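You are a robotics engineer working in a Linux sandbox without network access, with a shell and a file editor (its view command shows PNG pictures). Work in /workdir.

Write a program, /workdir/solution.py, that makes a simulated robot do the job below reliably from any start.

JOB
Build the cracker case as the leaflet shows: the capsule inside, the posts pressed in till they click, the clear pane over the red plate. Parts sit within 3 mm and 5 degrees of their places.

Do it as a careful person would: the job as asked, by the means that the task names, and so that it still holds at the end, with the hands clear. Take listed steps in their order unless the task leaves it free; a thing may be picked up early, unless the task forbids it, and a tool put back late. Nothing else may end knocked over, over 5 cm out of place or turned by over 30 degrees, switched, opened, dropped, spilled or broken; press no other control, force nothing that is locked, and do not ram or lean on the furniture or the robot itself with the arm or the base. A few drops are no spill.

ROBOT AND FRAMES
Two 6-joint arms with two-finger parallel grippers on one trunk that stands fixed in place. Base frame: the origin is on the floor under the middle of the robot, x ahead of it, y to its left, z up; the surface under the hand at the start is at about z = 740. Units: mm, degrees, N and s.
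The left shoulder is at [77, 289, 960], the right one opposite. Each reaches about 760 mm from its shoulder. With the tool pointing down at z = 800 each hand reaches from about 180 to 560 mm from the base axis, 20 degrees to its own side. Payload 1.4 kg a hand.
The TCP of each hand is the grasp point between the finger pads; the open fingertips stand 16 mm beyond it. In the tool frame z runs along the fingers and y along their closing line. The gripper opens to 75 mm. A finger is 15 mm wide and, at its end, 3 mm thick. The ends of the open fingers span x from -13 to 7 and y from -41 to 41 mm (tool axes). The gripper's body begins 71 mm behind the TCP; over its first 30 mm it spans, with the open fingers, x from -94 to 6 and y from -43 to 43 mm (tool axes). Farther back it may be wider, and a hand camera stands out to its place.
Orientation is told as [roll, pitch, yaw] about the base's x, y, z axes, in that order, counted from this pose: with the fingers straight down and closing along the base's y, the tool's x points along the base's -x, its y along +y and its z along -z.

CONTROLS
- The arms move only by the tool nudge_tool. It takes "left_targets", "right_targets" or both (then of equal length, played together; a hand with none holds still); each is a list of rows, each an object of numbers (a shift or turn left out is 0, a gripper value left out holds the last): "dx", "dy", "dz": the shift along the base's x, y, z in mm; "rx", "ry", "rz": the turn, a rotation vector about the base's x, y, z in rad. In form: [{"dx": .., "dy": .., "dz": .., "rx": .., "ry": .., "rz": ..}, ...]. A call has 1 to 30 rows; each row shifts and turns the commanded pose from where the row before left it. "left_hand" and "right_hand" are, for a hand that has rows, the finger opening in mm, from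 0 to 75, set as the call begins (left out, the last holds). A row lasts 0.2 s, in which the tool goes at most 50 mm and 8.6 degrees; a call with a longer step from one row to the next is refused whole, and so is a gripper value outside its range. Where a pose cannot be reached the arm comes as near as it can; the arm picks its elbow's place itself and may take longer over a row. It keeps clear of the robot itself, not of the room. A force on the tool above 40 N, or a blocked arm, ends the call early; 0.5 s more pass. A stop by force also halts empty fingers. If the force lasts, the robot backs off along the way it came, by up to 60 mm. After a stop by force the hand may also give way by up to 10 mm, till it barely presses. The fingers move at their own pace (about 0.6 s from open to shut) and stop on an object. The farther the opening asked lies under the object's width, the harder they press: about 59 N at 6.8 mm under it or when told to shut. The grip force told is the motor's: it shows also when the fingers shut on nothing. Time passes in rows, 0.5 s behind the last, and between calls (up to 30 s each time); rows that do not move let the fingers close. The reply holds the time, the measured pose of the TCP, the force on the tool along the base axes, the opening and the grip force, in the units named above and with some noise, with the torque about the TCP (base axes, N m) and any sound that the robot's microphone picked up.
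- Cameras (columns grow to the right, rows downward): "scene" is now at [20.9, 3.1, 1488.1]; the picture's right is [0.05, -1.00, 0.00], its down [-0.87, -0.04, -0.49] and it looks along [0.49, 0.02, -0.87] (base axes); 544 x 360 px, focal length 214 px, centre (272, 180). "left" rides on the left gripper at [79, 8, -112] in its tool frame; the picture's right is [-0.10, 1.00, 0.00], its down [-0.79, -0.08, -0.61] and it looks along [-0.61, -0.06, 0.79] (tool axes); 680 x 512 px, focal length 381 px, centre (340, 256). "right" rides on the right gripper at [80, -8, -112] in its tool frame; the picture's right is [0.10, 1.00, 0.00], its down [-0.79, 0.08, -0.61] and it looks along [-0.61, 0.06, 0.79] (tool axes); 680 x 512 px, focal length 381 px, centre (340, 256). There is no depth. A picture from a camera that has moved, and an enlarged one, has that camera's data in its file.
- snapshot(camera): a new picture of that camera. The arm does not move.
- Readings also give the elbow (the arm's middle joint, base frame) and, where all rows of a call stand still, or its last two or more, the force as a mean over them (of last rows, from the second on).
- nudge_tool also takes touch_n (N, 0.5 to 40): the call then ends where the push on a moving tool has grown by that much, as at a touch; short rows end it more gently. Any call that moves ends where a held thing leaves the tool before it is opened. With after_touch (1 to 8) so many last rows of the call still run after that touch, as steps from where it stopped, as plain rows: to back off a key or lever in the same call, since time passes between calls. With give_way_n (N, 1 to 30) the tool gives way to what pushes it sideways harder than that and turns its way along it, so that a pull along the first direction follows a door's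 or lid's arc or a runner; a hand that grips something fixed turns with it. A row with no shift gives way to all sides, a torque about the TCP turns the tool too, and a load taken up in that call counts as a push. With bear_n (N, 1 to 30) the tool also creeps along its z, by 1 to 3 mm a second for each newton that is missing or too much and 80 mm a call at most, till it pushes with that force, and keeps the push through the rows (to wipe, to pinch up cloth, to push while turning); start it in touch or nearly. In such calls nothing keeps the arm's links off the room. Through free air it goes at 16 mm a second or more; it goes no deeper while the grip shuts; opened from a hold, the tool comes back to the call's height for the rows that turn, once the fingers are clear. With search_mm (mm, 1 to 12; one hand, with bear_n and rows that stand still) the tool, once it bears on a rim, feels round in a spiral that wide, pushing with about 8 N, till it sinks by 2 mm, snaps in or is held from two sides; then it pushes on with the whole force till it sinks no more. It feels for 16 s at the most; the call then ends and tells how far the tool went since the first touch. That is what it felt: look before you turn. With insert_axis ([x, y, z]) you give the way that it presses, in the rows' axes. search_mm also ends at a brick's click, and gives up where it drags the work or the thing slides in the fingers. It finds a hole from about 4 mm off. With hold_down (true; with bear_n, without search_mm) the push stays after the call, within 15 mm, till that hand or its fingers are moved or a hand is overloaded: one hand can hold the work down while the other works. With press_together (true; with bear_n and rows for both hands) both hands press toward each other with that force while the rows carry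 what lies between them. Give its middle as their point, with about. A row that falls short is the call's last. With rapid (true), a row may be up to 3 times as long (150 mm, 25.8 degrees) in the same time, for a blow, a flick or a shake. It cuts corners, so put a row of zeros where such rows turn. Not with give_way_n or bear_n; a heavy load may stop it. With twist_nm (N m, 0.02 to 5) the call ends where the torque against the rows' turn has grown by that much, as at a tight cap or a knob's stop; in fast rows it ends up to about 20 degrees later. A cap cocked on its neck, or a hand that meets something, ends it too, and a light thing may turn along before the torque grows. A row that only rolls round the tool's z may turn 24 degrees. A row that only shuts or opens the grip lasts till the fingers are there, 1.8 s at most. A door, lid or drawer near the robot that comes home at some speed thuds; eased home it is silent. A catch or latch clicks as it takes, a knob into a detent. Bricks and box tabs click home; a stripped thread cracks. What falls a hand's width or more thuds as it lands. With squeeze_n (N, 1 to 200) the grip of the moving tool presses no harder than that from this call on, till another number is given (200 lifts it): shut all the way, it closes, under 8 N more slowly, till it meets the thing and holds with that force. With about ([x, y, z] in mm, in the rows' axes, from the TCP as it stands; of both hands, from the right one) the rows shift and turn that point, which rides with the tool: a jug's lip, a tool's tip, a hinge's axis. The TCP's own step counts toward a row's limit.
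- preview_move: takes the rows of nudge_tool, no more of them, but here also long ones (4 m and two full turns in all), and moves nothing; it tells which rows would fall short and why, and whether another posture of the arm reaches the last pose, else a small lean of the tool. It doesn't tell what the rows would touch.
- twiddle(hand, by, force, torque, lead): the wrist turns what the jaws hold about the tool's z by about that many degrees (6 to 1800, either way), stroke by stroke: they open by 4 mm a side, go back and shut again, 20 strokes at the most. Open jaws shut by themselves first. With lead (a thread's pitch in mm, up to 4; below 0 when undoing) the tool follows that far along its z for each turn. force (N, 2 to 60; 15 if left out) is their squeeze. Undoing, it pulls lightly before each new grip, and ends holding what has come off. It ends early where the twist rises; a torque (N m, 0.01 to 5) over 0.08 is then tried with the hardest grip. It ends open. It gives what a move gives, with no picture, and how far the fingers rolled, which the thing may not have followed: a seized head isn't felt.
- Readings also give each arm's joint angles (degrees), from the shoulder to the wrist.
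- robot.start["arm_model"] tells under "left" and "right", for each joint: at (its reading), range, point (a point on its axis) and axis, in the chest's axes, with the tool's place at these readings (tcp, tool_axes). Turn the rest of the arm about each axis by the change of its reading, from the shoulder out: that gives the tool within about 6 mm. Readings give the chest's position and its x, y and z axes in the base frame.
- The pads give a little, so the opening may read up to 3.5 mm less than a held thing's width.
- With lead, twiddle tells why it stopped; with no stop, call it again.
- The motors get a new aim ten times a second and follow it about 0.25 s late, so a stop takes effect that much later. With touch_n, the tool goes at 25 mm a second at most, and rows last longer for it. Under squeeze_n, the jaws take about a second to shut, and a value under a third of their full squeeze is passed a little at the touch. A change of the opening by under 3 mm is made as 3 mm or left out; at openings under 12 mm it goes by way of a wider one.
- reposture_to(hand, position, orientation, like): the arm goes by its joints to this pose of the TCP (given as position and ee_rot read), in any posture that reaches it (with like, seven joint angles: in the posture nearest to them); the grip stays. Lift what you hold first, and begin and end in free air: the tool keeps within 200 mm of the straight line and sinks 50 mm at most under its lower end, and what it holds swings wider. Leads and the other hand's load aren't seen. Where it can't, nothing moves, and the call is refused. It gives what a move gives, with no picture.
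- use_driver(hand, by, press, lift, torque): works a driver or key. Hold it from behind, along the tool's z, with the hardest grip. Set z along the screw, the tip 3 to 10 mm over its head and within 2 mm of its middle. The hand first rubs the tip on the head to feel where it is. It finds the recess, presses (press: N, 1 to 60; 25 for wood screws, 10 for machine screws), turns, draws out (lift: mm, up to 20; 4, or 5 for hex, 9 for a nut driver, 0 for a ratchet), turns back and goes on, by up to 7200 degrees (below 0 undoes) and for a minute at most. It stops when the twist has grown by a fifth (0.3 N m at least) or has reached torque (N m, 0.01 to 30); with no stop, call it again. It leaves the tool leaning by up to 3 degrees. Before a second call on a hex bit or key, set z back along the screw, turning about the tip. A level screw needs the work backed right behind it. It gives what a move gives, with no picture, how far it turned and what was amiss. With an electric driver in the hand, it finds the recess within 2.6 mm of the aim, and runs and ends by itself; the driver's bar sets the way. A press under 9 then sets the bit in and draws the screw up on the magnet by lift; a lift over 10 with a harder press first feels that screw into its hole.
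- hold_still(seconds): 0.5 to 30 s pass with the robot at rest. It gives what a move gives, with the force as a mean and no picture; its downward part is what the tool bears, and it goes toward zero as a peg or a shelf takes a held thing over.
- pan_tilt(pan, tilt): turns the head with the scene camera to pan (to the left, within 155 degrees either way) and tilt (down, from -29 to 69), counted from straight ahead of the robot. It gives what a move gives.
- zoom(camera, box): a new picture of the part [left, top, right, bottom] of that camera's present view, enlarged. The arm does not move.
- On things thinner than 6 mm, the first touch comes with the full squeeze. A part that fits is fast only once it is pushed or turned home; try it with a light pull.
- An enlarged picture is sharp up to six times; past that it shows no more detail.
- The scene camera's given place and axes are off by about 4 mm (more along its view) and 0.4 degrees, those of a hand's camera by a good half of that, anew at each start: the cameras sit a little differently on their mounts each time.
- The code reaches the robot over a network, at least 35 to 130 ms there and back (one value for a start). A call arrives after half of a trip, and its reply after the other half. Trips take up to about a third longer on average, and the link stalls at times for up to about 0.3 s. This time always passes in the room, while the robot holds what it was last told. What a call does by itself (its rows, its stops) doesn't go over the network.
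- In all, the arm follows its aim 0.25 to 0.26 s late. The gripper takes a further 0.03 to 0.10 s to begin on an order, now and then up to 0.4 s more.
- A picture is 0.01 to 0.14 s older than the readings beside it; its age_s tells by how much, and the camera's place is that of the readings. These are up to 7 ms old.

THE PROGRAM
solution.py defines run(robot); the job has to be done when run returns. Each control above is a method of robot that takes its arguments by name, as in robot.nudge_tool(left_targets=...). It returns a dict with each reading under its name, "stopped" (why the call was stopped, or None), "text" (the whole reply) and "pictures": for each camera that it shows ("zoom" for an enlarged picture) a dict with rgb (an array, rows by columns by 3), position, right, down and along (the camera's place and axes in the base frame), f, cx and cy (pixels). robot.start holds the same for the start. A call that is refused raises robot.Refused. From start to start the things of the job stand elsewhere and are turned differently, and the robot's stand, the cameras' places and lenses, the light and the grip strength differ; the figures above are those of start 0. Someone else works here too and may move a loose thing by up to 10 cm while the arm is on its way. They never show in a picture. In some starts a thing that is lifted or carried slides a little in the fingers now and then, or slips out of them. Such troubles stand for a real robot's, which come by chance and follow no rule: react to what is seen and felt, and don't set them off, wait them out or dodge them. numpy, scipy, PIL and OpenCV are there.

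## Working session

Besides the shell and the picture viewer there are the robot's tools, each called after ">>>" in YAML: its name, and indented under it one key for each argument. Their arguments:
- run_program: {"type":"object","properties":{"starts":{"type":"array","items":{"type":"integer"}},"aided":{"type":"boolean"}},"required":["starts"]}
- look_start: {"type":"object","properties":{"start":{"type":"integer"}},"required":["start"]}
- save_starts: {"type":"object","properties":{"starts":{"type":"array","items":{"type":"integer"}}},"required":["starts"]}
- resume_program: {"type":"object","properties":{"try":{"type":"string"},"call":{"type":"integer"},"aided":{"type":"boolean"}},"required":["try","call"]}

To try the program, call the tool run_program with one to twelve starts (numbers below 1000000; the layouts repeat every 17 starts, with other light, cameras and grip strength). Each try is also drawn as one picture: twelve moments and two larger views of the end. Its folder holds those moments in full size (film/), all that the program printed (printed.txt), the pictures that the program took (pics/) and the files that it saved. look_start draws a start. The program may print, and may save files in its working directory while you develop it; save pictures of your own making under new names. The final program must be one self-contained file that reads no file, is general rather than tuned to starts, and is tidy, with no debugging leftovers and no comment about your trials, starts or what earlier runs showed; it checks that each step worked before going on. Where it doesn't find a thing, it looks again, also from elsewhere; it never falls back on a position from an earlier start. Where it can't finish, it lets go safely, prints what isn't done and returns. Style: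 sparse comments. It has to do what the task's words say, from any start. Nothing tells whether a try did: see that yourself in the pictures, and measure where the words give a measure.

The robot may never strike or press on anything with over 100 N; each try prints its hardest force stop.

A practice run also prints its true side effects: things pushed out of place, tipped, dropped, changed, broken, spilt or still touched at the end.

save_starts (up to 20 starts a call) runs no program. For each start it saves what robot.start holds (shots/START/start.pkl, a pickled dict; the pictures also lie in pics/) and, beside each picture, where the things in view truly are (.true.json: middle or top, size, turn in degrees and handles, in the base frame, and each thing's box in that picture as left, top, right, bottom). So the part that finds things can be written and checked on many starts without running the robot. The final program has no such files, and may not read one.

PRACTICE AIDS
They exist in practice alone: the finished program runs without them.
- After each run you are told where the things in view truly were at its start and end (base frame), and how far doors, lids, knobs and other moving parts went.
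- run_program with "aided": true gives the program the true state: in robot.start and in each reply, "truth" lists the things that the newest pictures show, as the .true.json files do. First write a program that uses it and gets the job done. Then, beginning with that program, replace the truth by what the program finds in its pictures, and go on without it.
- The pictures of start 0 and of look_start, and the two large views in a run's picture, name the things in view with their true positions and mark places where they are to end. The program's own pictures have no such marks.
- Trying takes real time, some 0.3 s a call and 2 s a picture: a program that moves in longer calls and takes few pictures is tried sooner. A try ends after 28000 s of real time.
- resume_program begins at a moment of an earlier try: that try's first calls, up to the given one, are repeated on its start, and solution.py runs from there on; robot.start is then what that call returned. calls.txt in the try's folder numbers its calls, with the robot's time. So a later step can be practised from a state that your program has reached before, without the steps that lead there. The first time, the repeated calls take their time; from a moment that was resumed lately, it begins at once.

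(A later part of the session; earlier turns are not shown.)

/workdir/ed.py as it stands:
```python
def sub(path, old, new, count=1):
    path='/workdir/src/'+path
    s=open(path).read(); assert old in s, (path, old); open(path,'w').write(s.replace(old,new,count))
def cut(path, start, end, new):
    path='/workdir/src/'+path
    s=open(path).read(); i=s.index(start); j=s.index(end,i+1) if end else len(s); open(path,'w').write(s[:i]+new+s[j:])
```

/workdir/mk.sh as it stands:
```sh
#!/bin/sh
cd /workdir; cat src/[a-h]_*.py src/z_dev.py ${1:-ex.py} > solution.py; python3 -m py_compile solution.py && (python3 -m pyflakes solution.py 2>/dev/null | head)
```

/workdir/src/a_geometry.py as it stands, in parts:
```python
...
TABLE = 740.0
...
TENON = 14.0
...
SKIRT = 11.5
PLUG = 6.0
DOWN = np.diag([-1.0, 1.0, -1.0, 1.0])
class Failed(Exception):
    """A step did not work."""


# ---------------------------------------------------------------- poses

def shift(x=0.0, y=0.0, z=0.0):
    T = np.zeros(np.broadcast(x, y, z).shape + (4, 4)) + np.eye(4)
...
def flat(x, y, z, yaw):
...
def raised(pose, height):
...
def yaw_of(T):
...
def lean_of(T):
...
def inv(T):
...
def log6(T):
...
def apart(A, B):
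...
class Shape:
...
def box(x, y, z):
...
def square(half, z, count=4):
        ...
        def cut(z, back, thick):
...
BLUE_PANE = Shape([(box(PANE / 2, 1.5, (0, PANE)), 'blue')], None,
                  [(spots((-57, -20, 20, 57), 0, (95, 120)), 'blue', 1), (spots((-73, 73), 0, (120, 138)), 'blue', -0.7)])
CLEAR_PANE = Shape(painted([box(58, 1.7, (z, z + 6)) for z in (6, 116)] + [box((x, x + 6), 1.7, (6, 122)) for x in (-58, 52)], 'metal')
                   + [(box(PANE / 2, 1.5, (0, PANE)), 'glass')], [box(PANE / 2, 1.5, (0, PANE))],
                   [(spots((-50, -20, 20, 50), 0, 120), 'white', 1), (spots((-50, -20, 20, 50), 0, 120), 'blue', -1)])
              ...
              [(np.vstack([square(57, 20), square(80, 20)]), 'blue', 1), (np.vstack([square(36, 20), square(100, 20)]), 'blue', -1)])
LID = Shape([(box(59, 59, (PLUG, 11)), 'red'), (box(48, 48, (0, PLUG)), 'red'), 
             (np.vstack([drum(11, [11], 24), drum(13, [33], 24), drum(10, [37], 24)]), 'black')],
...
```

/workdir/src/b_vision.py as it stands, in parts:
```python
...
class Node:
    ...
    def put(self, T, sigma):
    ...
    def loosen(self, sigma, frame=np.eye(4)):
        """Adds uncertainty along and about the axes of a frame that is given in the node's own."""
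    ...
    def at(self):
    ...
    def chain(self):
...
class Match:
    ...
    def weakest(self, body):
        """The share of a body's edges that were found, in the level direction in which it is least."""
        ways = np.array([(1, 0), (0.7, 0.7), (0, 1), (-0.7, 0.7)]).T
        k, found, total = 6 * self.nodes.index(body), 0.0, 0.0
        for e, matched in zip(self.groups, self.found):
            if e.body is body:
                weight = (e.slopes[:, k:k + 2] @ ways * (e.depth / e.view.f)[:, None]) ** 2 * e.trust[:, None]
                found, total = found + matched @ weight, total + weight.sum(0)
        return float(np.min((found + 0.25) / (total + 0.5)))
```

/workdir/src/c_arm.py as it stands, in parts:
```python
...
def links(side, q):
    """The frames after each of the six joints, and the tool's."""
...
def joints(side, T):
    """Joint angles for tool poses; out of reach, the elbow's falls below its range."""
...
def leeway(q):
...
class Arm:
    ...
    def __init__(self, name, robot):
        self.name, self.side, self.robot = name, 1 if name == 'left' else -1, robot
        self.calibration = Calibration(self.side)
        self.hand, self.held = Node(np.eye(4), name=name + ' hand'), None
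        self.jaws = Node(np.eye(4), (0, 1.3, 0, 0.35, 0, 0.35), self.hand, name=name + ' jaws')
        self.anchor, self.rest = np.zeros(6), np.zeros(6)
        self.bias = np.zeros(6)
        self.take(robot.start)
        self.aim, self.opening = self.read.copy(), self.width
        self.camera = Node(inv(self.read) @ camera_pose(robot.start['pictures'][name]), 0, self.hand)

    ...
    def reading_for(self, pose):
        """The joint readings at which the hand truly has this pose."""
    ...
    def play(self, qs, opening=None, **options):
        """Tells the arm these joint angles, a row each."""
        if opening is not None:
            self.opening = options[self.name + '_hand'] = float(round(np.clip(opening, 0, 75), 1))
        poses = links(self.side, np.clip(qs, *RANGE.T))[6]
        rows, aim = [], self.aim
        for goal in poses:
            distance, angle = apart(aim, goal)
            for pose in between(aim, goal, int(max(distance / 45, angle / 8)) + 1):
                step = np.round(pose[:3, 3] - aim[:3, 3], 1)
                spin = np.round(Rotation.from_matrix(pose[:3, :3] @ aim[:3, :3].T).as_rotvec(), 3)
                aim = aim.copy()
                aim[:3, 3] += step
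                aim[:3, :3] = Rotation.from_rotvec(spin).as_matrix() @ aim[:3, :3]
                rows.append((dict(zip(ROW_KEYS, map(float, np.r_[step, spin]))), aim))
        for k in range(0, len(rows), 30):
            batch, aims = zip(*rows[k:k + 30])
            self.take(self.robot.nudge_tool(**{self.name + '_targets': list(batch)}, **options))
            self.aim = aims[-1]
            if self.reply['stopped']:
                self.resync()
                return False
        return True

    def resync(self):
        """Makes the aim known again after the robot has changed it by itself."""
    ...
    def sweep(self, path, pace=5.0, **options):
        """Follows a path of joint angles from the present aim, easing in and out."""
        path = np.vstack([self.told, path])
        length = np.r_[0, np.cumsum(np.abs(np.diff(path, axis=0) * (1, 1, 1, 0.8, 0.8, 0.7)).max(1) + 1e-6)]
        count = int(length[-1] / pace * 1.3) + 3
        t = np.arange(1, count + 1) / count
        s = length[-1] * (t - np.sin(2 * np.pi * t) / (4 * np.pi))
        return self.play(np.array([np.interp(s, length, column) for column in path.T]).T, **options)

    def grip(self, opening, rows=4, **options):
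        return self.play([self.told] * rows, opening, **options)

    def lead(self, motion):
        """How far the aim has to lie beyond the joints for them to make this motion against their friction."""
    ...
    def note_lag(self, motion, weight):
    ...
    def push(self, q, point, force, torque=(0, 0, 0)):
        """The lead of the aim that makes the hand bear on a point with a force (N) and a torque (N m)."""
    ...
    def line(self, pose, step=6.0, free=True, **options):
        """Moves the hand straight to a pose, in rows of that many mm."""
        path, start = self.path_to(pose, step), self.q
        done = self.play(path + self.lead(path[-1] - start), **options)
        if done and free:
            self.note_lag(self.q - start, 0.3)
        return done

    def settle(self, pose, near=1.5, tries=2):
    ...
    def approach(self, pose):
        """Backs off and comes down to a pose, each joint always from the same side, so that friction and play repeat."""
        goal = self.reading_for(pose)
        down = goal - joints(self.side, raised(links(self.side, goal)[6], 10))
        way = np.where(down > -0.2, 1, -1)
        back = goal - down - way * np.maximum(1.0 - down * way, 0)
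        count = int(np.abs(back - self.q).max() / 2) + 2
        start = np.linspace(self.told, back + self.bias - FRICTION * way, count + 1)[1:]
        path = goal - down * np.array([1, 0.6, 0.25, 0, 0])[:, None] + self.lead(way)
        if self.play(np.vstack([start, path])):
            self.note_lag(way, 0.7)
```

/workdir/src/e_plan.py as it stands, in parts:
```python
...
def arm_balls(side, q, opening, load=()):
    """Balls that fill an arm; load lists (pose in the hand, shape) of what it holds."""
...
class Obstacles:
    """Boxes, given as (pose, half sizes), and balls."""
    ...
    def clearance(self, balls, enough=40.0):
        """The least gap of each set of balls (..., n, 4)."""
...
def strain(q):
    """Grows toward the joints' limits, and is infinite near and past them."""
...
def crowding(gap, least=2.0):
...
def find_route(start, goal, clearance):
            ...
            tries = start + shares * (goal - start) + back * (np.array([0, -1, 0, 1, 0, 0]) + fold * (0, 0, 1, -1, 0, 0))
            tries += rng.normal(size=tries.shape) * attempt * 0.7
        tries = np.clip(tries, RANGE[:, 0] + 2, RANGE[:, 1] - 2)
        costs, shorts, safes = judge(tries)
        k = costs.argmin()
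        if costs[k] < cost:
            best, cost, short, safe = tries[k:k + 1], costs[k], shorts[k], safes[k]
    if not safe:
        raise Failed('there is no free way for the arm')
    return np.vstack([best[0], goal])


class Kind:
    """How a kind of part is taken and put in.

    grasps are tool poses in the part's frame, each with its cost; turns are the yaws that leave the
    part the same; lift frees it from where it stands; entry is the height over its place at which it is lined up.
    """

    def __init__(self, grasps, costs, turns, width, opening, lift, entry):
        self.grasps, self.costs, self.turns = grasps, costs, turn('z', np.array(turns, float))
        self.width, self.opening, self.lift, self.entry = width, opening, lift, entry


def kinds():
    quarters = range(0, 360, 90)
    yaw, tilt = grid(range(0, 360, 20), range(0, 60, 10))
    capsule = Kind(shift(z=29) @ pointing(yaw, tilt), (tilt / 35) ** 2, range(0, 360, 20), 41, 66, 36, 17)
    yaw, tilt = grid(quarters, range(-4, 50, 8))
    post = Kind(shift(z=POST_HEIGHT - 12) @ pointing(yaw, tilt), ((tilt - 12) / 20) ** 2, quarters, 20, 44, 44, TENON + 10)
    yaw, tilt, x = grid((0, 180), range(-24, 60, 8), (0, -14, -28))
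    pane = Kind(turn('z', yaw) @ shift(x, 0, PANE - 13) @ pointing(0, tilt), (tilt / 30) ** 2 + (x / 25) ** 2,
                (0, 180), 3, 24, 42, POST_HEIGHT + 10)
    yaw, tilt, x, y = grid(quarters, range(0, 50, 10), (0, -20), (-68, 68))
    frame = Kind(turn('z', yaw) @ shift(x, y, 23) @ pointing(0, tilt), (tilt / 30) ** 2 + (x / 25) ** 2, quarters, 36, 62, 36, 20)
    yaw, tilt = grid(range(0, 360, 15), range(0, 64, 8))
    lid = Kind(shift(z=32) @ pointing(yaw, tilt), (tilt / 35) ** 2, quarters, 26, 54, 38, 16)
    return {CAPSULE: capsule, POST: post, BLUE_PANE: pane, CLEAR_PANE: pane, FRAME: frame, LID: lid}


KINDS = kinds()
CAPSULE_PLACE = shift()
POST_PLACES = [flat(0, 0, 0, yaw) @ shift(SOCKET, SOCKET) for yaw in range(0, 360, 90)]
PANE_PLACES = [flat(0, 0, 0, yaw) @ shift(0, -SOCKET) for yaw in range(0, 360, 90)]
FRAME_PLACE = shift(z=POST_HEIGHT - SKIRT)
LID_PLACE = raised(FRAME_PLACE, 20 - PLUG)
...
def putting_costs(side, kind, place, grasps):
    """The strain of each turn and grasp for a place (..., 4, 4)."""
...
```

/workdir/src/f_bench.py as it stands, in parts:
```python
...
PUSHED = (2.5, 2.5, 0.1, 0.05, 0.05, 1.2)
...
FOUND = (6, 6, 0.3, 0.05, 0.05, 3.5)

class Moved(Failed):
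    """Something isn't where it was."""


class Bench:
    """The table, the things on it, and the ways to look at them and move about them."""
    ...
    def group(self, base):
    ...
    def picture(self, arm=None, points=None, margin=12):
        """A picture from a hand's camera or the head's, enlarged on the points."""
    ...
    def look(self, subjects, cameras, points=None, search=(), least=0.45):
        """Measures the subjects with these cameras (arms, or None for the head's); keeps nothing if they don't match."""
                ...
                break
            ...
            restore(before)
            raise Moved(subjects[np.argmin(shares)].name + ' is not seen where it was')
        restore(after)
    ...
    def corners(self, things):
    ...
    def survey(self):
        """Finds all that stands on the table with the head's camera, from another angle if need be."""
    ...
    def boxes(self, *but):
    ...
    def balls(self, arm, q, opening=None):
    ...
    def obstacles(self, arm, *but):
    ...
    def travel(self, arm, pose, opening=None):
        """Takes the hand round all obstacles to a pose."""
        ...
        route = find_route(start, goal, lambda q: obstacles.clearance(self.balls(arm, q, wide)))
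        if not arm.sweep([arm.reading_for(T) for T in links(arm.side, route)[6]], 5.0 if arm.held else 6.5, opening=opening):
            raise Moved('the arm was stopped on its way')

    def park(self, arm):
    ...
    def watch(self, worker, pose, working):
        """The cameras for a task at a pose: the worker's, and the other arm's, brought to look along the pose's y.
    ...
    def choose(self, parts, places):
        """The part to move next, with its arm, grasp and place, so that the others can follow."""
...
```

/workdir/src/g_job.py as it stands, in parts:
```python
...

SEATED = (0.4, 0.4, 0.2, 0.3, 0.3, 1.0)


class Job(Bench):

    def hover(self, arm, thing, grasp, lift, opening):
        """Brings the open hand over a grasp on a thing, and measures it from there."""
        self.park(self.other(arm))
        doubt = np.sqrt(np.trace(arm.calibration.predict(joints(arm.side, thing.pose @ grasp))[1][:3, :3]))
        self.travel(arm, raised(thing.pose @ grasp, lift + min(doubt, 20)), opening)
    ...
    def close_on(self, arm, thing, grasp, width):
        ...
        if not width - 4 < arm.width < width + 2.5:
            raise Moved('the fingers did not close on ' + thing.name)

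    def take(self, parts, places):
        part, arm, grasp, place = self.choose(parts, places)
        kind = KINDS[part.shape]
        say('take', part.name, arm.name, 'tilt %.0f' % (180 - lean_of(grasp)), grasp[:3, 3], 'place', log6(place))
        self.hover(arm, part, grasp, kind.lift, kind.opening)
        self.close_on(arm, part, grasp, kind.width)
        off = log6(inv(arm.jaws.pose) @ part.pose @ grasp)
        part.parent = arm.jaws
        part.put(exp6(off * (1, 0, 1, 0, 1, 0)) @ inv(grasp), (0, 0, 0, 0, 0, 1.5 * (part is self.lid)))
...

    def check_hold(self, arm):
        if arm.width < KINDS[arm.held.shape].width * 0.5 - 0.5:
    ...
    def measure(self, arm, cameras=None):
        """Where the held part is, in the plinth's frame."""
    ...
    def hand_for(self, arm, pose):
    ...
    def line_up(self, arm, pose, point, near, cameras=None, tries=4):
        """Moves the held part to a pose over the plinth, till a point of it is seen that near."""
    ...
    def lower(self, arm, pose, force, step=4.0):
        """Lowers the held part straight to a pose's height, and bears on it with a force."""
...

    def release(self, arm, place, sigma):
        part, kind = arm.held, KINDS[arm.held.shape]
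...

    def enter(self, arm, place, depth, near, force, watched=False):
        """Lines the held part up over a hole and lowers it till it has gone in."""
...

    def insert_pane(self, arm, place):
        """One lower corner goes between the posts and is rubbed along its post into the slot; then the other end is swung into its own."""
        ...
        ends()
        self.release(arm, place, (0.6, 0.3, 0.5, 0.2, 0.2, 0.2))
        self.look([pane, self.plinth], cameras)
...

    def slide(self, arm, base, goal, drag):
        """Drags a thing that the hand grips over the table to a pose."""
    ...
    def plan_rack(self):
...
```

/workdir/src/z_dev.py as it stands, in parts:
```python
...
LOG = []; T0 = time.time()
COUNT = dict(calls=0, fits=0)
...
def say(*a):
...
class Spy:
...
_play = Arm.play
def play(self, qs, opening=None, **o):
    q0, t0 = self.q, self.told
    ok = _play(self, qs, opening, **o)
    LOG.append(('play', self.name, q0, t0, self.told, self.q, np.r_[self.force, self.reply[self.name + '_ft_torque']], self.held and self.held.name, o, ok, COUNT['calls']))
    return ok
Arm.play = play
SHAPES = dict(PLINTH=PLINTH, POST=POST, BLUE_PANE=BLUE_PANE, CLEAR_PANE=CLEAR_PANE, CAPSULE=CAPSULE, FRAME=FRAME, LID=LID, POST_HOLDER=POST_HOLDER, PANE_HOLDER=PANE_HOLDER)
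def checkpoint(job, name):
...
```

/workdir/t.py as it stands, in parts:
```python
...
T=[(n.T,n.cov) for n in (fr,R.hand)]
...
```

View /workdir/pics/a.png

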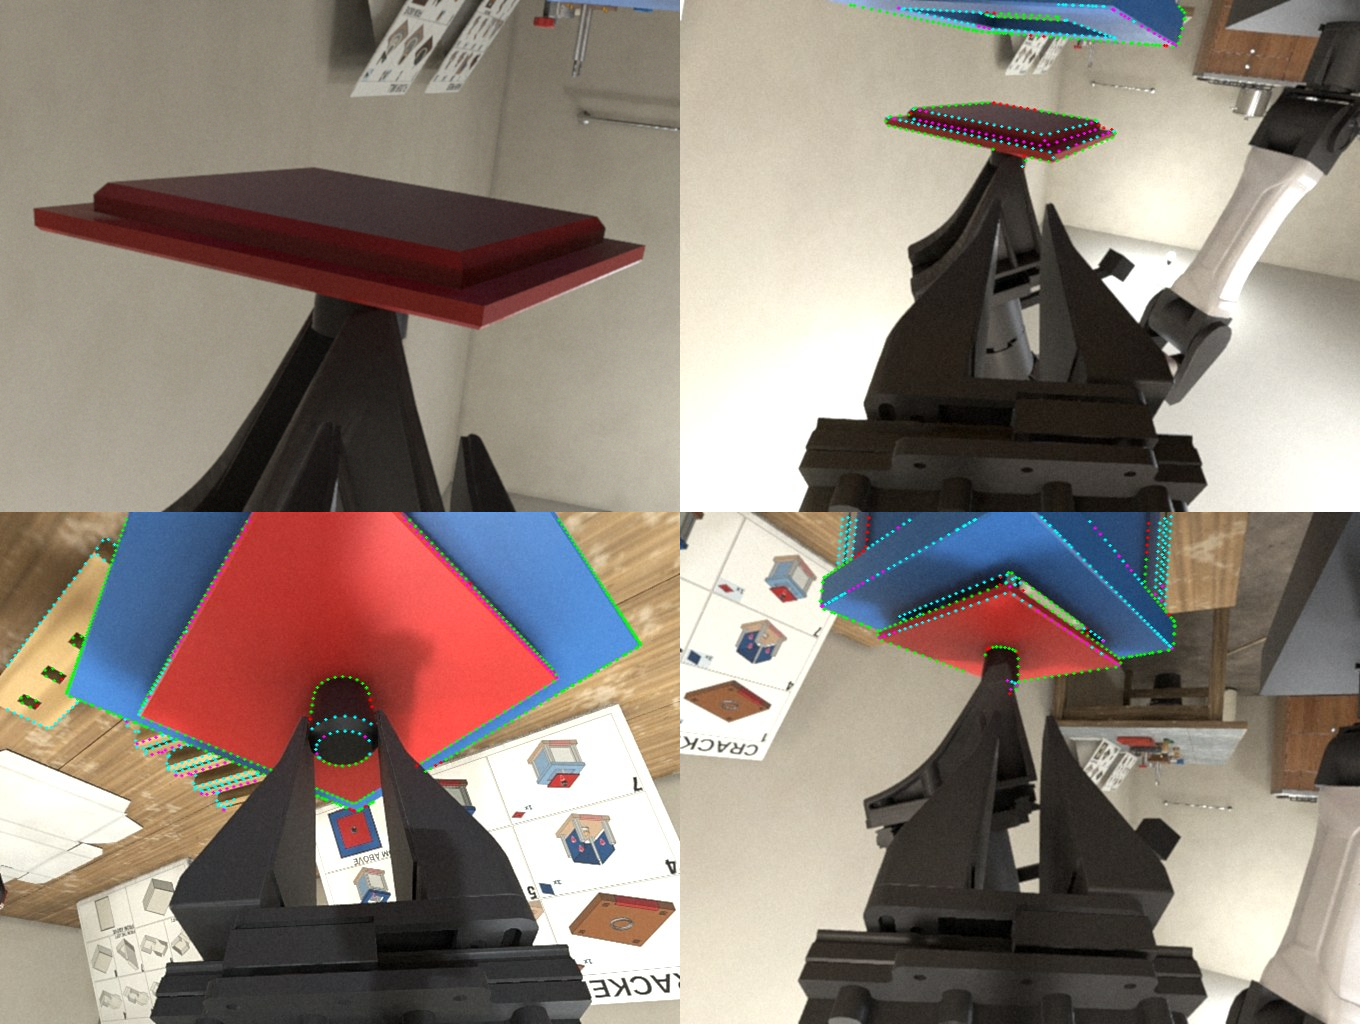

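```bash
cd /workdir; python3 - <<'E'
from ed import *
sub('a_geometry.py',"PLUG = 6.0","PLUG = 7.0")
sub('a_geometry.py',"(box(48, 48, (0, PLUG)), 'red'), ","(np.vstack([box(48.5, 48.5, (2, PLUG)), square(46.5, 0, 1)]), 'red'),")
E
cat tw.py tb2.py; grep -n "entered\|press\|snap" runs/013_start11/log.txt | head -40
```

```text
import pickle,time,dbg,truth
from mont import mont
np.set_printoptions(precision=2,suppress=True,linewidth=200)
def world(n):
    L=truth.layout(n); S=(2,2,0,0,0,1)
    N=lambda k,z,s:Node(flat(*L[k][:2],z,L[k][2]),S,shape=s,name=k)
    pl,fr,lid,cap,ph,rk=N('plinth',764,PLINTH),N('frame',740,FRAME),N('lid',740,LID),N('capsule',740,CAPSULE),N('post holder',740,POST_HOLDER),N('pane holder',740,PANE_HOLDER)
    posts=[Node(shift(x,0,22),(.3,.3,.3,.5,.5,1),ph,POST,'post') for x in (-78,-26,26,78)]
    panes=[Node(shift(0,y,10),(1,.5,0,1,0,.5),rk,CLEAR_PANE if i==1 else BLUE_PANE,'pane') for i,y in enumerate(PANE_SLOTS)]
    return [pl,fr,lid,cap,ph,rk]+posts+panes
EDGE=[250,200,300,250,250,200,250,200,250,250,300,200,300,250,250,200,200]
if __name__=='__main__':
  for n in range(17):
    things=world(n); pl,fr,lid,cap,ph,rk=things[:6]; posts=things[6:10]; panes=things[10:]; t=time.time()
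    B=lambda *ex:[x for b in things if not any(e in b.chain() for e in ex) for x in boxes_of(b)]
    R=rack_place(rk,panes,B(rk,cap,pl,*posts),EDGE[n]); d=log6(inv(rk.T)@R); old=rk.T; rk.T=R
    blue=[panes[0],panes[2],panes[3]]
    jobs=[(KINDS[POST],[p.pose for p in posts],POST_PLACES),(KINDS[BLUE_PANE],[p.pose for p in blue],PANE_PLACES[1:]),(KINDS[CLEAR_PANE],[panes[1].pose],PANE_PLACES[:1]),(KINDS[FRAME],[fr.pose],[FRAME_PLACE]),(KINDS[LID],[lid.pose],[LID_PLACE])]
    W=work_place(pl,jobs,B(pl,cap)+boxes_of(rk,old),EDGE[n])
    s='%2d rack %3d %3d  pl %s -> %s rot %d %.1fs |'%(n,d[1],d[5],pl.at[:2].astype(int),W[:2,3].astype(int),wrap(yaw_of(W)-yaw_of(pl.T)),time.time()-t)
    for k,poses,places in jobs[1:]:
        for place in places:
            c=[taking_costs(sd,k,poses[-1])+putting_costs(sd,k,W@place,k.grasps).min(0) for sd in (1,-1)]; sd=int(np.argmin([x.min() for x in c])); 
            s+=' %s%.1f(%d)'%('LR'[sd],c[sd].min(),180.1-lean_of(k.grasps[c[sd].argmin()]))
    print(s)
11:[48] entered 1.9057820058386596 [0.9 0.8 8.2]
12:[49]   * nudge_tool None ['heard: snap']
13:[49] press 17 [-1.9 -0.4 17.7] [ 1.6  1.5 -0.5]
27:[66] entered 1.28648757235851 [0.2 2.4 7.6]
28:[67]   * nudge_tool None ['heard: snap']
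29:[67] press 17 [-2.1 -2.8 15. ] [-3.2  1.  -1.8]
45:[85] entered 12.6063632755762 [-1.2 -0.2  9.8]
55:[96] entered 0.9991885423025906 [1.  1.3 5.1]
56:[97]   * nudge_tool None ['heard: snap']
57:[97] press 17 [-0.1  1.3 17. ] [-3.6 -0.6 -2.4]
74:[119] entered -0.22066571581717653 [ 0.5 -1.3  4.6]
75:[120]   * nudge_tool None ['heard: snap']
76:[120] press 17 [-1.2  1.1 16.7] [ 2.5  0.3 -3.1]
```

```bash
cd /workdir; cp -r src src_019; python3 - <<'E'
from ed import *
sub('b_vision.py',"            if e.body is body:\n","            if body in e.body.chain():\n")
sub('a_geometry.py','''    """A step did not work."""
''','''    """A step did not work."""


class Stopped(Failed):
    """The robot ended a move early."""
''')
# play raises when stopped
sub('c_arm.py','''            if self.reply['stopped']:
                self.resync()
                return False
        return True
''','''            self.snapped |= 'snap' in self.reply['text']
            reason = self.reply['stopped']
            if reason:
                self.resync()
                raise Stopped('the %s arm was stopped: %s' % (self.name, reason))
''')
sub('c_arm.py',"        self.bias = np.zeros(6)\n","        self.bias, self.snapped = np.zeros(6), False\n")
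sub('c_arm.py',"        return self.play(np.array([np.interp","        self.play(np.array([np.interp")
sub('c_arm.py',"        return self.play([self.told] * rows","        self.play([self.told] * rows")
sub('c_arm.py','''        done = self.play(path + self.lead(path[-1] - start), **options)
        if done and free:
            self.note_lag(self.q - start, 0.3)
        return done
''','''        self.play(path + self.lead(path[-1] - start), **options)
        if free:
            self.note_lag(self.q - start, 0.3)
''')
sub('c_arm.py','''        if self.play(np.vstack([start, path])):
            self.note_lag(way, 0.7)
''','''        self.play(np.vstack([start, path]))
        self.note_lag(way, 0.7)
''')
sub('f_bench.py','''        if not arm.sweep([arm.reading_for(T) for T in links(arm.side, route)[6]], 5.0 if arm.held else 6.5, opening=opening):
            raise Moved('the arm was stopped on its way')
''','''        arm.sweep([arm.reading_for(T) for T in links(arm.side, route)[6]], 5.0 if arm.held else 6.5, opening=opening)
''')
sub('f_bench.py','''class Moved(Failed):
    """Something isn't where it was."""


''','')
sub('f_bench.py',"raise Moved(subjects","raise Failed(subjects")
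sub('g_job.py',"raise Moved(","raise Failed(")

cut('g_job.py',"    def take(self, parts, places):","        kind = KINDS[part.shape]\n",'''    def take(self, parts, places):
        """Picks up one of the parts, unless one is held already; returns the arm and the place for it."""
        parts, places = self.left_over(parts, places)
        for arm in self.arms:
            if arm.held:
                return arm, self.place_for(arm, places)
        part, arm, grasp, place = self.choose(parts, places)
''')
sub('g_job.py',"    def check_hold(self, arm):",'''    def place_for(self, arm, places):
        kind = KINDS[arm.held.shape]
        cost = putting_costs(arm.side, kind, self.plinth.pose @ np.array(places), inv(arm.load)[None])[..., 0]
        if not np.isfinite(cost.min()):
            raise Failed('the place of %s is out of reach' % arm.held.name)
        n, k = np.unravel_index(cost.argmin(), cost.shape)
        return places[n] @ kind.turns[k]

    def check_hold(self, arm):''')
cut('g_job.py',"    def release(self","    def enter(self",'''    def release(self, arm, place, cameras, near=3.0):
        """Lets go of the held part, and checks that it sits in its place."""
        part, kind = arm.held, KINDS[arm.held.shape]
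        arm.play([arm.q + arm.bias] * 2)
        arm.held, part.parent = None, self.plinth
        part.put(place, kind.play)
        self.placed.append(part)
        arm.grip(kind.width + 14, 3)
        arm.line(raised(arm.hand.pose, kind.lift), 8)
        self.placed.remove(part)
        self.look([part, self.plinth], cameras, search=[part])
        off = log6(inv(place) @ part.T)
        say('placed', part.name, off)
        if np.linalg.norm(off[:3]) > near or np.linalg.norm(off[3:]) > 4:
            raise Failed(part.name + ' does not sit in its place')
        self.placed.append(part)

    def set_capsule(self):
        arm, place = self.take([self.capsule], [CAPSULE_PLACE])
        self.enter(arm, place, self.bring(arm, place, 7), 7, 2)
        self.release(arm, place, [arm])

''')
cut('g_job.py',"    def enter(self","    def insert_pane(self",'''    def bring(self, arm, place, depth, watched=False):
        """Carries the held part over its place; returns the cameras that see it there."""
        self.travel(arm, self.hand_for(arm, raised(place, depth + 20)))
        cameras = [arm]
        if watched:
            cameras = self.watch(arm, flat(*arm.held.at - (0, 0, 20), yaw_of(arm.hand.pose)), [arm.hand.pose])
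        self.plinth.loosen(PUSHED)
        self.measure(arm, cameras)
        return cameras

    def enter(self, arm, place, cameras, depth, force):
        """Lines the held part up over a hole and lowers it till it has gone in."""
        part, point = arm.held, (0, 0, arm.held.shape.corners[:, 2].min())
        for aside in ((0, 0), (0, 0), (1.5, 0), (-1.5, 0), (0, 1.5), (0, -1.5)):
            self.line_up(arm, shift(*aside, depth + 6) @ place, point, 1.1, cameras)
            seat = self.lower(arm, place, force)
            height = (inv(self.plinth.pose) @ part.pose)[2, 3] - place[2, 3]
            say('entered', height, arm.force)
            if height < depth * 0.55:
                return seat
            arm.line(raised(arm.hand.pose, 8), free=False)
        raise Failed(part.name + ' does not go in')

    def left_over(self, parts, places):
        """The parts that aren't in place yet, and the places that are still empty."""
        done = [part.T[:3, 3] for part in parts if part in self.placed]
        return ([part for part in parts if part not in self.placed],
                [place for place in places if all(np.linalg.norm(place[:3, 3] - at) > 40 for at in done)])

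    def set_post(self):
        arm, place = self.take(self.posts, POST_PLACES)
        arm.snapped = False
        seat, point = self.enter(arm, place, self.bring(arm, place, TENON), TENON, 4)
        for force in (17, 23, 29, 34):
            if not arm.snapped:
                arm.play(seat + np.linspace(force - 6, force, 2)[:, None] * arm.push(seat, point, (0, 0, -1)))
                say('press', force, arm.force, (inv(place) @ inv(self.plinth.pose) @ arm.held.pose)[:3, 3])
        if not arm.snapped:
            raise Failed('a post does not click')
        self.release(arm, place, [arm])

    def set_pane(self, shape, places):
        arm, place = self.take([pane for pane in self.panes if pane.shape is shape], places)
        self.insert_pane(arm, place)

''')
cut('g_job.py',"        self.release(arm, place, (0.6, 0.3","    def slide(self",'''        self.release(arm, place, cameras)

    def set_cover(self, part, place, depth):
        arm, place = self.take([part], [place])
        cameras = self.bring(arm, place, depth, True)
        self.enter(arm, place, cameras, depth, 2)
        self.release(arm, place, cameras, 2.2)

''')
sub('g_job.py',"SEATED = (0.4, 0.4, 0.2, 0.3, 0.3, 1.0)\n\n\nclass Job(Bench):\n","""class Job(Bench):

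    def __init__(self, robot):
        super().__init__(robot)
        self.placed = []
""")
sub('e_plan.py','''    part the same; lift frees it from where it stands; entry is the height over its place at which it is lined up.
    """

    def __init__(self, grasps, costs, turns, width, opening, lift, entry):''','''    part the same; lift frees it from where it stands; entry is the height over its place at which it is
    lined up; play is how loosely it sits there.
    """

    def __init__(self, grasps, costs, turns, width, opening, lift, entry, play):''')
sub('e_plan.py',"self.lift, self.entry = width, opening, lift, entry","self.lift, self.entry, self.play = width, opening, lift, entry, play")
sub('e_plan.py',"41, 66, 36, 17)","41, 66, 36, 17,\n                   (0.8, 0.8, 0.8, 0.5, 0.5, 0.1))")
sub('e_plan.py',"TENON + 10)","TENON + 10,\n                (0.4, 0.4, 0.3, 0.3, 0.3, 1))")
sub('e_plan.py',"POST_HEIGHT + 10)","POST_HEIGHT + 10, (0.6, 0.3, 0.8, 0.2, 0.2, 0.2))")
sub('e_plan.py',"36, 62, 36, 20)","36, 62, 36, 20,\n                 (1.5, 1.5, 0.8, 0.5, 0.5, 1))")
sub('e_plan.py',"26, 54, 38, 16)","26, 54, 38, 16, (1.2, 1.2, 0.8, 0.5, 0.5, 1))")
sub('g_job.py',"self.look([part, self.plinth], cameras, search=[part])\n        off","self.look([part, self.plinth], cameras)\n        off")
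s=open('src/g_job.py').read()
s+='''
    def draw_rack(self):
        """Draws the pane holder a little nearer by one of its panes, if they are hard to reach."""
        goal, kind, options = self.plan_rack(), KINDS[BLUE_PANE], []
        say('rack', log6(inv(self.rack.pose) @ goal))
        if apart(goal, self.rack.pose) < (1, 1):
            return
        for pane, arm in itertools.product(self.panes, self.arms):
            q = joints(arm.side, np.array([raised(pane.pose @ kind.grasps, kind.lift), pane.pose @ kind.grasps, goal @ pane.T @ kind.grasps]))
            room = Obstacles(self.fixtures + self.boxes(*self.group(self.rack))).clearance(arm_balls(arm.side, q, kind.opening))
            room[1] = Obstacles(self.boxes(pane)).clearance(arm_balls(arm.side, q[1], kind.opening))
            cost = kind.costs + (strain(q) + crowding(room)).sum(0) + abs(pane.T[1, 3]) / 100
            options.append((cost.min(), arm, pane, kind.grasps[cost.argmin()]))
        cost, arm, pane, grasp = min(options, key=lambda option: option[0])
        say('rack grasp', arm.name, cost, pane.T[1, 3], 180 - lean_of(grasp))
        if np.isfinite(cost):
            self.hover(arm, pane, grasp, kind.lift, kind.opening)
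            self.close_on(arm, pane, grasp, kind.width)
            self.slide(arm, self.rack, goal, 2.5)
            arm.grip(kind.opening, 3)
            arm.line(raised(arm.hand.pose, kind.lift), 8)
            self.look([self.rack], [arm], search=[self.rack])
            say('rack off goal', log6(inv(goal) @ self.rack.pose))

    def rise(self, arm):
        """Lifts the hand straight up till it is clear, with what it holds; an empty hand opens first."""
        part = arm.held
        if part and arm.width < KINDS[part.shape].width * 0.5 - 0.5:
            say('LOST', part.name, part.at)
            arm.held, part.parent = None, None
            part.put(flat(*part.at[:2], TABLE, 0), FOUND)
        if not arm.held and arm.opening < arm.width + 2:
            arm.grip(arm.width + 16)
        heights = np.arange(0, 170, 8.0)
        q = joints(arm.side, raised(arm.hand.pose, heights))
        room = np.minimum(self.obstacles(arm).clearance(self.balls(arm, q)), 12)
        room[1:][np.maximum.accumulate(leeway(q[1:]) < 0)] = -99
        if room.argmax():
            arm.line(raised(arm.hand.pose, heights[room.argmax()]), free=False)

    def recover(self):
        for arm in self.arms:
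            self.rise(arm)
        self.survey()

    def attempt(self, step, *arguments, tries=4):
        """Does a step; after a mishap it looks at the whole table again and tries once more."""
        for k in range(tries):
            try:
                if k:
                    self.recover()
                return step(*arguments)
            except Failed as reason:
                say('FAILED', step.__name__, reason)
                if k == tries - 1:
                    raise

    def build(self):
        for arm in self.arms:
            arm.resync()
        self.survey()
        checkpoint(self, 'survey')
        self.carry_on()

    def carry_on(self):
        steps = ([(self.set_capsule,), (self.place_plinth,)] + [(self.set_post,)] * 4 + [(self.draw_rack,)]
                 + [(self.set_pane, BLUE_PANE, PANE_PLACES[1:])] * 3 + [(self.set_pane, CLEAR_PANE, PANE_PLACES[:1]),
                    (self.set_cover, self.frame, FRAME_PLACE, SKIRT), (self.set_cover, self.lid, LID_PLACE, PLUG)])
        self.stage = getattr(self, 'stage', 0)
        for step in steps[self.stage:]:
            self.attempt(*step)
            self.stage += 1
            checkpoint(self, step[0].__name__)
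        for arm in self.arms:
            self.park(arm)
'''
open('src/g_job.py','w').write(s)
sub('z_dev.py','''    ok = _play(self, qs, opening, **o)
    LOG.append(('play', self.name, q0, t0, self.told, self.q, np.r_[self.force, self.reply[self.name + '_ft_torque']], self.held and self.held.name, o, ok, COUNT['calls']))
    return ok
''','''    _play(self, qs, opening, **o)
    LOG.append(('play', self.name, q0, t0, self.told, self.q, np.r_[self.force, self.reply[self.name + '_ft_torque']], self.held and self.held.name, o, True, COUNT['calls']))
''')
E
cat > full.py <<'E'

def run(robot):
    robot = Spy(robot)
    j = Job(robot)
    try:
        j.build()
    except Failed as e:
        print('not done:', e, 'stage', getattr(j, 'stage', 0))
        j.picture(None)
    pickle.dump(LOG, open('log.pkl', 'wb'))
E
./mk.sh full.py; grep -n "Moved" src/*.py; sed -n 1,75p src/g_job.py | grep -n "def take" -A22
```

```text
33:    def take(self, parts, places):
34-        """Picks up one of the parts, unless one is held already; returns the arm and the place for it."""
35-        parts, places = self.left_over(parts, places)
36-        for arm in self.arms:
37-            if arm.held:
38-                return arm, self.place_for(arm, places)
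39-        part, arm, grasp, place = self.choose(parts, places)
40-        kind = KINDS[part.shape]
41-        say('take', part.name, arm.name, 'tilt %.0f' % (180 - lean_of(grasp)), grasp[:3, 3], 'place', log6(place))
42-        self.hover(arm, part, grasp, kind.lift, kind.opening)
43-        self.close_on(arm, part, grasp, kind.width)
44-        off = log6(inv(arm.jaws.pose) @ part.pose @ grasp)
45-        part.parent = arm.jaws
46-        part.put(exp6(off * (1, 0, 1, 0, 1, 0)) @ inv(grasp), (0, 0, 0, 0, 0, 1.5 * (part is self.lid)))
47-        part.loosen((1, 0.15, 1, 0.25, 1, 0.15), inv(part.T))
48-        arm.held = part
49-        arm.line(raised(arm.hand.pose, kind.lift), 8)
50-        self.check_hold(arm)
51-        return arm, place
52-
53-    def place_for(self, arm, places):
54-        kind = KINDS[arm.held.shape]
55-        cost = putting_costs(arm.side, kind, self.plinth.pose @ np.array(places), inv(arm.load)[None])[..., 0]
```

>>> run_program:
  starts: [35,36]

```text
start 35: the program ran to its end; ended at 466 s after 262 calls; force stops 0; side effects: none; picture: runs/020_start35/film.png
truly, at the start (base frame, mm): case plinth middle [480.0, 73.0, 755.0], turned 123.0 degrees; blue pane middle [515.0, -188.0, 814.0], turned -96.0 degrees; blue pane middle [381.0, -174.0, 814.0], turned -96.0 degrees; blue pane middle [470.0, -184.0, 814.0], turned -96.0 degrees; clear pane middle [426.0, -179.0, 814.0], turned -96.0 degrees; drying capsule middle [267.0, -49.0, 756.0], turned 70.0 degrees; top frame middle [340.0, 306.0, 750.0], turned -92.0 degrees; case lid middle [548.0, 325.0, 758.0], turned 79.0 degrees; slotted post middle [282.0, -121.0, 820.0], turned -96.0 degrees; slotted post middle [277.0, -173.0, 820.0], turned -96.0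 degrees; slotted post middle [271.0, -225.0, 820.0], turned -96.0 degrees; slotted post middle [266.0, -277.0, 820.0], turned -96.0 degrees; white cracker box left lid wing middle [285.0, -467.0, 741.0], turned to 0.0 degrees (shut 90.0, open 0.0); white cracker box left back ear middle [275.0, -571.0, 741.0], turned to 0.0 degrees (shut 90.0, open 0.0); white cracker box lid middle [395.0, -470.0, 741.0], turned to 0.0 degrees (shut 90.0, open 0.0); white cracker box lid flap middle [395.0, -374.0, 741.0], turned to 0.0 degrees (shut 90.0, open 0.0)
truly, at the end (base frame, mm): case plinth middle [301.0, 22.0, 755.0], turned 88.0 degrees; blue pane middle [298.0, -48.0, 828.0], turned 178.0 degrees; blue pane middle [306.0, 248.0, 761.0], turned -4.0 degrees; blue pane middle [231.0, 25.0, 828.0], turned -92.0 degrees; clear pane middle [428.0, -180.0, 814.0], turned -96.0 degrees; drying capsule middle [301.0, 23.0, 780.0], turned 72.0 degrees; top frame middle [340.0, 306.0, 750.0], turned -92.0 degrees; case lid middle [548.0, 325.0, 758.0], turned 79.0 degrees; slotted post middle [373.0, 89.0, 822.0], turned -2.0 degrees; slotted post middle [368.0, -50.0, 822.0], turned 178.0 degrees; slotted post middle [228.0, -45.0, 822.0], turned -92.0 degrees; slotted post middle [234.0, 95.0, 822.0], turned -2.0 degrees; white cracker box left lid wing middle [285.0, -467.0, 741.0], turned to 0.0 degrees (shut 90.0, open 0.0); white cracker box left back ear middle [275.0, -571.0, 741.0], turned to 0.0 degrees (shut 90.0, open 0.0); white cracker box lid middle [395.0, -470.0, 741.0], turned to 0.0 degrees (shut 90.0, open 0.0); white cracker box back wall middle [395.0, -571.0, 741.0], turned to -0.0 degrees (shut 90.0, open 0.0)
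truly, parts that move: white cracker box left lid wing turns from 90 (shut) to 0 (open) degrees: 0 at the start, 0 to 0 on the way, 0 at the end; white cracker box left back ear turns from 90 (shut) to 0 (open) degrees: 0 at the start, 0 to 0 on the way, 0 at the end; white cracker box lid turns from 90 (shut) to 0 (open) degrees: 0 at the start, 0 to 0 on the way, 0 at the end; white cracker box lid flap turns from 90 (shut) to 0 (open) degrees: 0 at the start, 0 to 0 on the way, 0 at the end; white cracker box left side turns from 90 (shut) to 0 (open) degrees: 0 at the start, 0 to 0 on the way, 0 at the end; white cracker box back wall turns from 90 (shut) to 0 (open) degrees: -0 at the start, -0 to -0 on the way, -0 at the end; white cracker box right lid wing turns from 90 (shut) to 0 (open) degrees: 0 at the start, 0 to 0 on the way, 0 at the end
not done: a blue pane is not seen where it was stage 9

start 36: the program ran to its end; ended at 582 s after 344 calls; force stops 0; side effects: none; picture: runs/020_start36/film.png
truly, at the start (base frame, mm): case plinth middle [429.0, 35.0, 755.0], turned 7.0 degrees; blue pane middle [614.0, -298.0, 814.0], turned -100.0 degrees; blue pane middle [481.0, -274.0, 814.0], turned -100.0 degrees; blue pane middle [570.0, -290.0, 814.0], turned -100.0 degrees; clear pane middle [526.0, -282.0, 814.0], turned -100.0 degrees; drying capsule middle [521.0, -109.0, 756.0], turned -163.0 degrees; top frame middle [421.0, 277.0, 750.0], turned -85.0 degrees; slotted post middle [373.0, -112.0, 820.0], turned -93.0 degrees; slotted post middle [370.0, -164.0, 820.0], turned -93.0 degrees; slotted post middle [367.0, -216.0, 820.0], turned -93.0 degrees; slotted post middle [365.0, -268.0, 820.0], turned -93.0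 degrees; white cracker box left lid wing middle [385.0, -517.0, 741.0], turned to 0.0 degrees (shut 90.0, open 0.0); white cracker box left back ear middle [375.0, -621.0, 741.0], turned to 0.0 degrees (shut 90.0, open 0.0); white cracker box lid flap middle [495.0, -424.0, 741.0], turned to 0.0 degrees (shut 90.0, open 0.0); white cracker box lid middle [495.0, -520.0, 741.0], turned to 0.0 degrees (shut 90.0, open 0.0); white cracker box back wall middle [495.0, -621.0, 741.0], turned to -0.0 degrees (shut 90.0, open 0.0)
truly, at the end (base frame, mm): case plinth middle [381.0, 20.0, 755.0], turned -1.0 degrees; blue pane middle [311.0, 23.0, 828.0], turned -91.0 degrees; top frame middle [381.0, 21.0, 892.0], turned -91.0 degrees; case lid middle [381.0, 21.0, 914.0], turned 178.0 degrees; slotted post middle [313.0, 92.0, 822.0], turned -91.0 degrees; slotted post middle [309.0, -48.0, 822.0], turned -91.0 degrees; white cracker box left lid wing middle [385.0, -517.0, 741.0], turned to 0.0 degrees (shut 90.0, open 0.0); white cracker box left back ear middle [375.0, -621.0, 741.0], turned to 0.0 degrees (shut 90.0, open 0.0); white cracker box lid flap middle [495.0, -424.0, 741.0], turned to 0.0 degrees (shut 90.0, open 0.0); white cracker box lid middle [495.0, -520.0, 741.0], turned to 0.0 degrees (shut 90.0, open 0.0); post holder middle [368.0, -189.0, 751.0], turned -93.0 degrees; white cracker box left side middle [375.0, -727.0, 741.0], turned to 0.0 degrees (shut 90.0, open 0.0); white cracker box back wall middle [495.0, -621.0, 741.0], turned to -0.0 degrees (shut 90.0, open 0.0); pane holder middle [507.0, -281.0, 757.0], turned -110.0 degrees
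truly, parts that move: white cracker box left lid wing turns from 90 (shut) to 0 (open) degrees: 0 at the start, 0 to 0 on the way, 0 at the end; white cracker box left back ear turns from 90 (shut) to 0 (open) degrees: 0 at the start, 0 to 0 on the way, 0 at the end; white cracker box lid flap turns from 90 (shut) to 0 (open) degrees: 0 at the start, 0 to 0 on the way, 0 at the end; white cracker box lid turns from 90 (shut) to 0 (open) degrees: 0 at the start, 0 to 0 on the way, 0 at the end; white cracker box back wall turns from 90 (shut) to 0 (open) degrees: -0 at the start, -0 to -0 on the way, -0 at the end; white cracker box right lid wing turns from 90 (shut) to 0 (open) degrees: 0 at the start, 0 to 0 on the way, 0 at the end; white cracker box left side turns from 90 (shut) to 0 (open) degrees: 0 at the start, 0 to 0 on the way, 0 at the end
```

```bash
cd /workdir; grep -v "fit \|line_up\|slide" runs/020_start35/log.txt | cut -c1-200 | tail -50
```

```text
[118]   * nudge_tool None ['heard: snap']
[118] press 17 [-2.2 -0.9 17.7] [ 3.1 -0.1 -1.5]
[122] placed a post [-0.1 -0.3 -0.   0.1 -0.3  0.3]
[122] == checkpoint set_post sim 217 real 300
[122] rack [ 0. -0. -0.  0.  0. -0.]
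[122] == checkpoint draw_rack sim 217 real 300
[122] choose [2.8 1.3 1.7 5.4 1.4 1.7 5.5 1.5 1.9] (0, 1, 2) 1
[122] take a blue pane right tilt 24 [  0.   0. 115.] place [  0.  70.   0.   0.   0. 180.]
[128] at grasp [-0.9 -0.5 -0.5  0.1  0.   0.4]
[129] width 2.1
[131] watch 4.053555023760342 345.0 50.0 280.0 37.7471536146238
[135] ends [ 52.8  -3.9  25.2 -74.3  -3.3  40.1] [ 0.5  6.7 -0.3] [-0.1  2.8  2.8]
[141] ends [ 63.5   0.8  -6.7 -63.3   0.2  10.1] [0.2 7.6 0.3] [-1.   0.6  0. ]
[144] ends [ 63.    0.8 -19.4 -64.6   0.6  -9.3] [-0.   4.5  0.1] [-1.2 -1.1 -2.2]
[147] ends [ 64.3  -0.4 -32.2 -63.7   0.4 -31.9] [-0.3  0.1 -0.3] [-1.5 -2.4 -0.9]
[151] ends [  64.    -0.4 -129.2  -64.    -0.1 -129.1] [-0.2  0.  -0.1] [1.4 0.3 6.7]
[156] placed a blue pane [ 0.1 -0.1  0.7 -0.2 -0.  -0.1]
[156] == checkpoint set_pane sim 276 real 388
[156] choose [2.8 1.6 5.2 1.6] (0, 1) 1
[156] take a blue pane right tilt 24 [  0.   0. 115.] place [-70.   0.   0.   0.   0.  90.]
[162] at grasp [ 0.8 -0.5  0.5 -0.4 -0.2  0.7]
[163] width 2.1
[166] watch 2.220036232161672 270.0 50.0 280.0 43.85148985475168
[169] ends [ 55.8   1.1  26.  -71.4   0.7  40.9] [-0.   6.7  0.2] [-0.3 -0.9 -1.1]
[175] ends [ 63.3   1.1  -7.5 -63.6   2.1   9.2] [ 0.3  7.5 -0.5] [ 0.7  0.2 -1.6]
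[178] ends [ 62.7   0.5 -20.6 -64.9   0.6 -11. ] [ 0.3  4.3 -0. ] [0.1 1.3 0.7]
[181] ends [ 63.4   0.  -31.4 -64.6   0.5 -31.7] [ 0.2 -0.1 -0.2] [-2.1 -1.3 -3.2]
[185] ends [  61.7    0.4 -130.4  -66.3   -0.4 -129. ] [0.  0.6 0.4] [1.1 1.2 4.9]
[190] placed a blue pane [-0.   0.3  0.1  0.   0.1  0.1]
[190] == checkpoint set_pane sim 333 real 477
[190] choose [2.7] (0,) 0
[190] take a blue pane left tilt 32 [-14.   0. 115.] place [ 70.  -0.   0.  -0.  -0. -90.]
[199] at grasp [ 31.3  10.4 -19.   -0.7  -0.    0.3]
[200] width 2.1
[203] watch 2.205455667234917 90.0 50.0 280.0 44.136713572226014
[206] ends [ 53.2 -39.7  18.1 -74.  -38.5  32.1] [-0.2  6.2 -0.5] [-0.3  0.6  0.7]
[221] ends [ 66.5 -30.5  -8.1 -60.7 -30.1   6.2] [-1.4  6.4 -0.1] [ 0.2  1.  -1.6]
[224] ends [ 64.6 -27.1 -17.5 -63.1 -26.3  -8.2] [-1.2  4.2 -0.3] [-1.3 -0.3 -0.3]
[227] ends [ 59.7 -33.9 -33.2 -68.2 -35.4 -32.9] [-2.1  0.1  0.7] [-0.7  1.9 -1.7]
[231] ends [  63.1  -65.6 -136.2  -64.9  -65.7 -138.2] [-4.  -0.9  0.1] [-0.2  0.   0.7]
[236] FAILED set_pane a blue pane is not seen where it was
[243] choose [1.1] (0,) 0
[243] take a blue pane left tilt 24 [  0.   0. 115.] place [70. -0.  0.  0.  0. 90.]
[245] FAILED set_pane a blue pane is not seen where it was
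[251] choose [1.1] (0,) 0
[251] take a blue pane left tilt 24 [  0.   0. 115.] place [70. -0.  0.  0.  0. 90.]
[253] FAILED set_pane a blue pane is not seen where it was
[259] choose [1.1] (0,) 0
[259] take a blue pane left tilt 24 [  0.   0. 115.] place [70. -0.  0.  0.  0. 90.]
[261] FAILED set_pane a blue pane is not seen where it was
```

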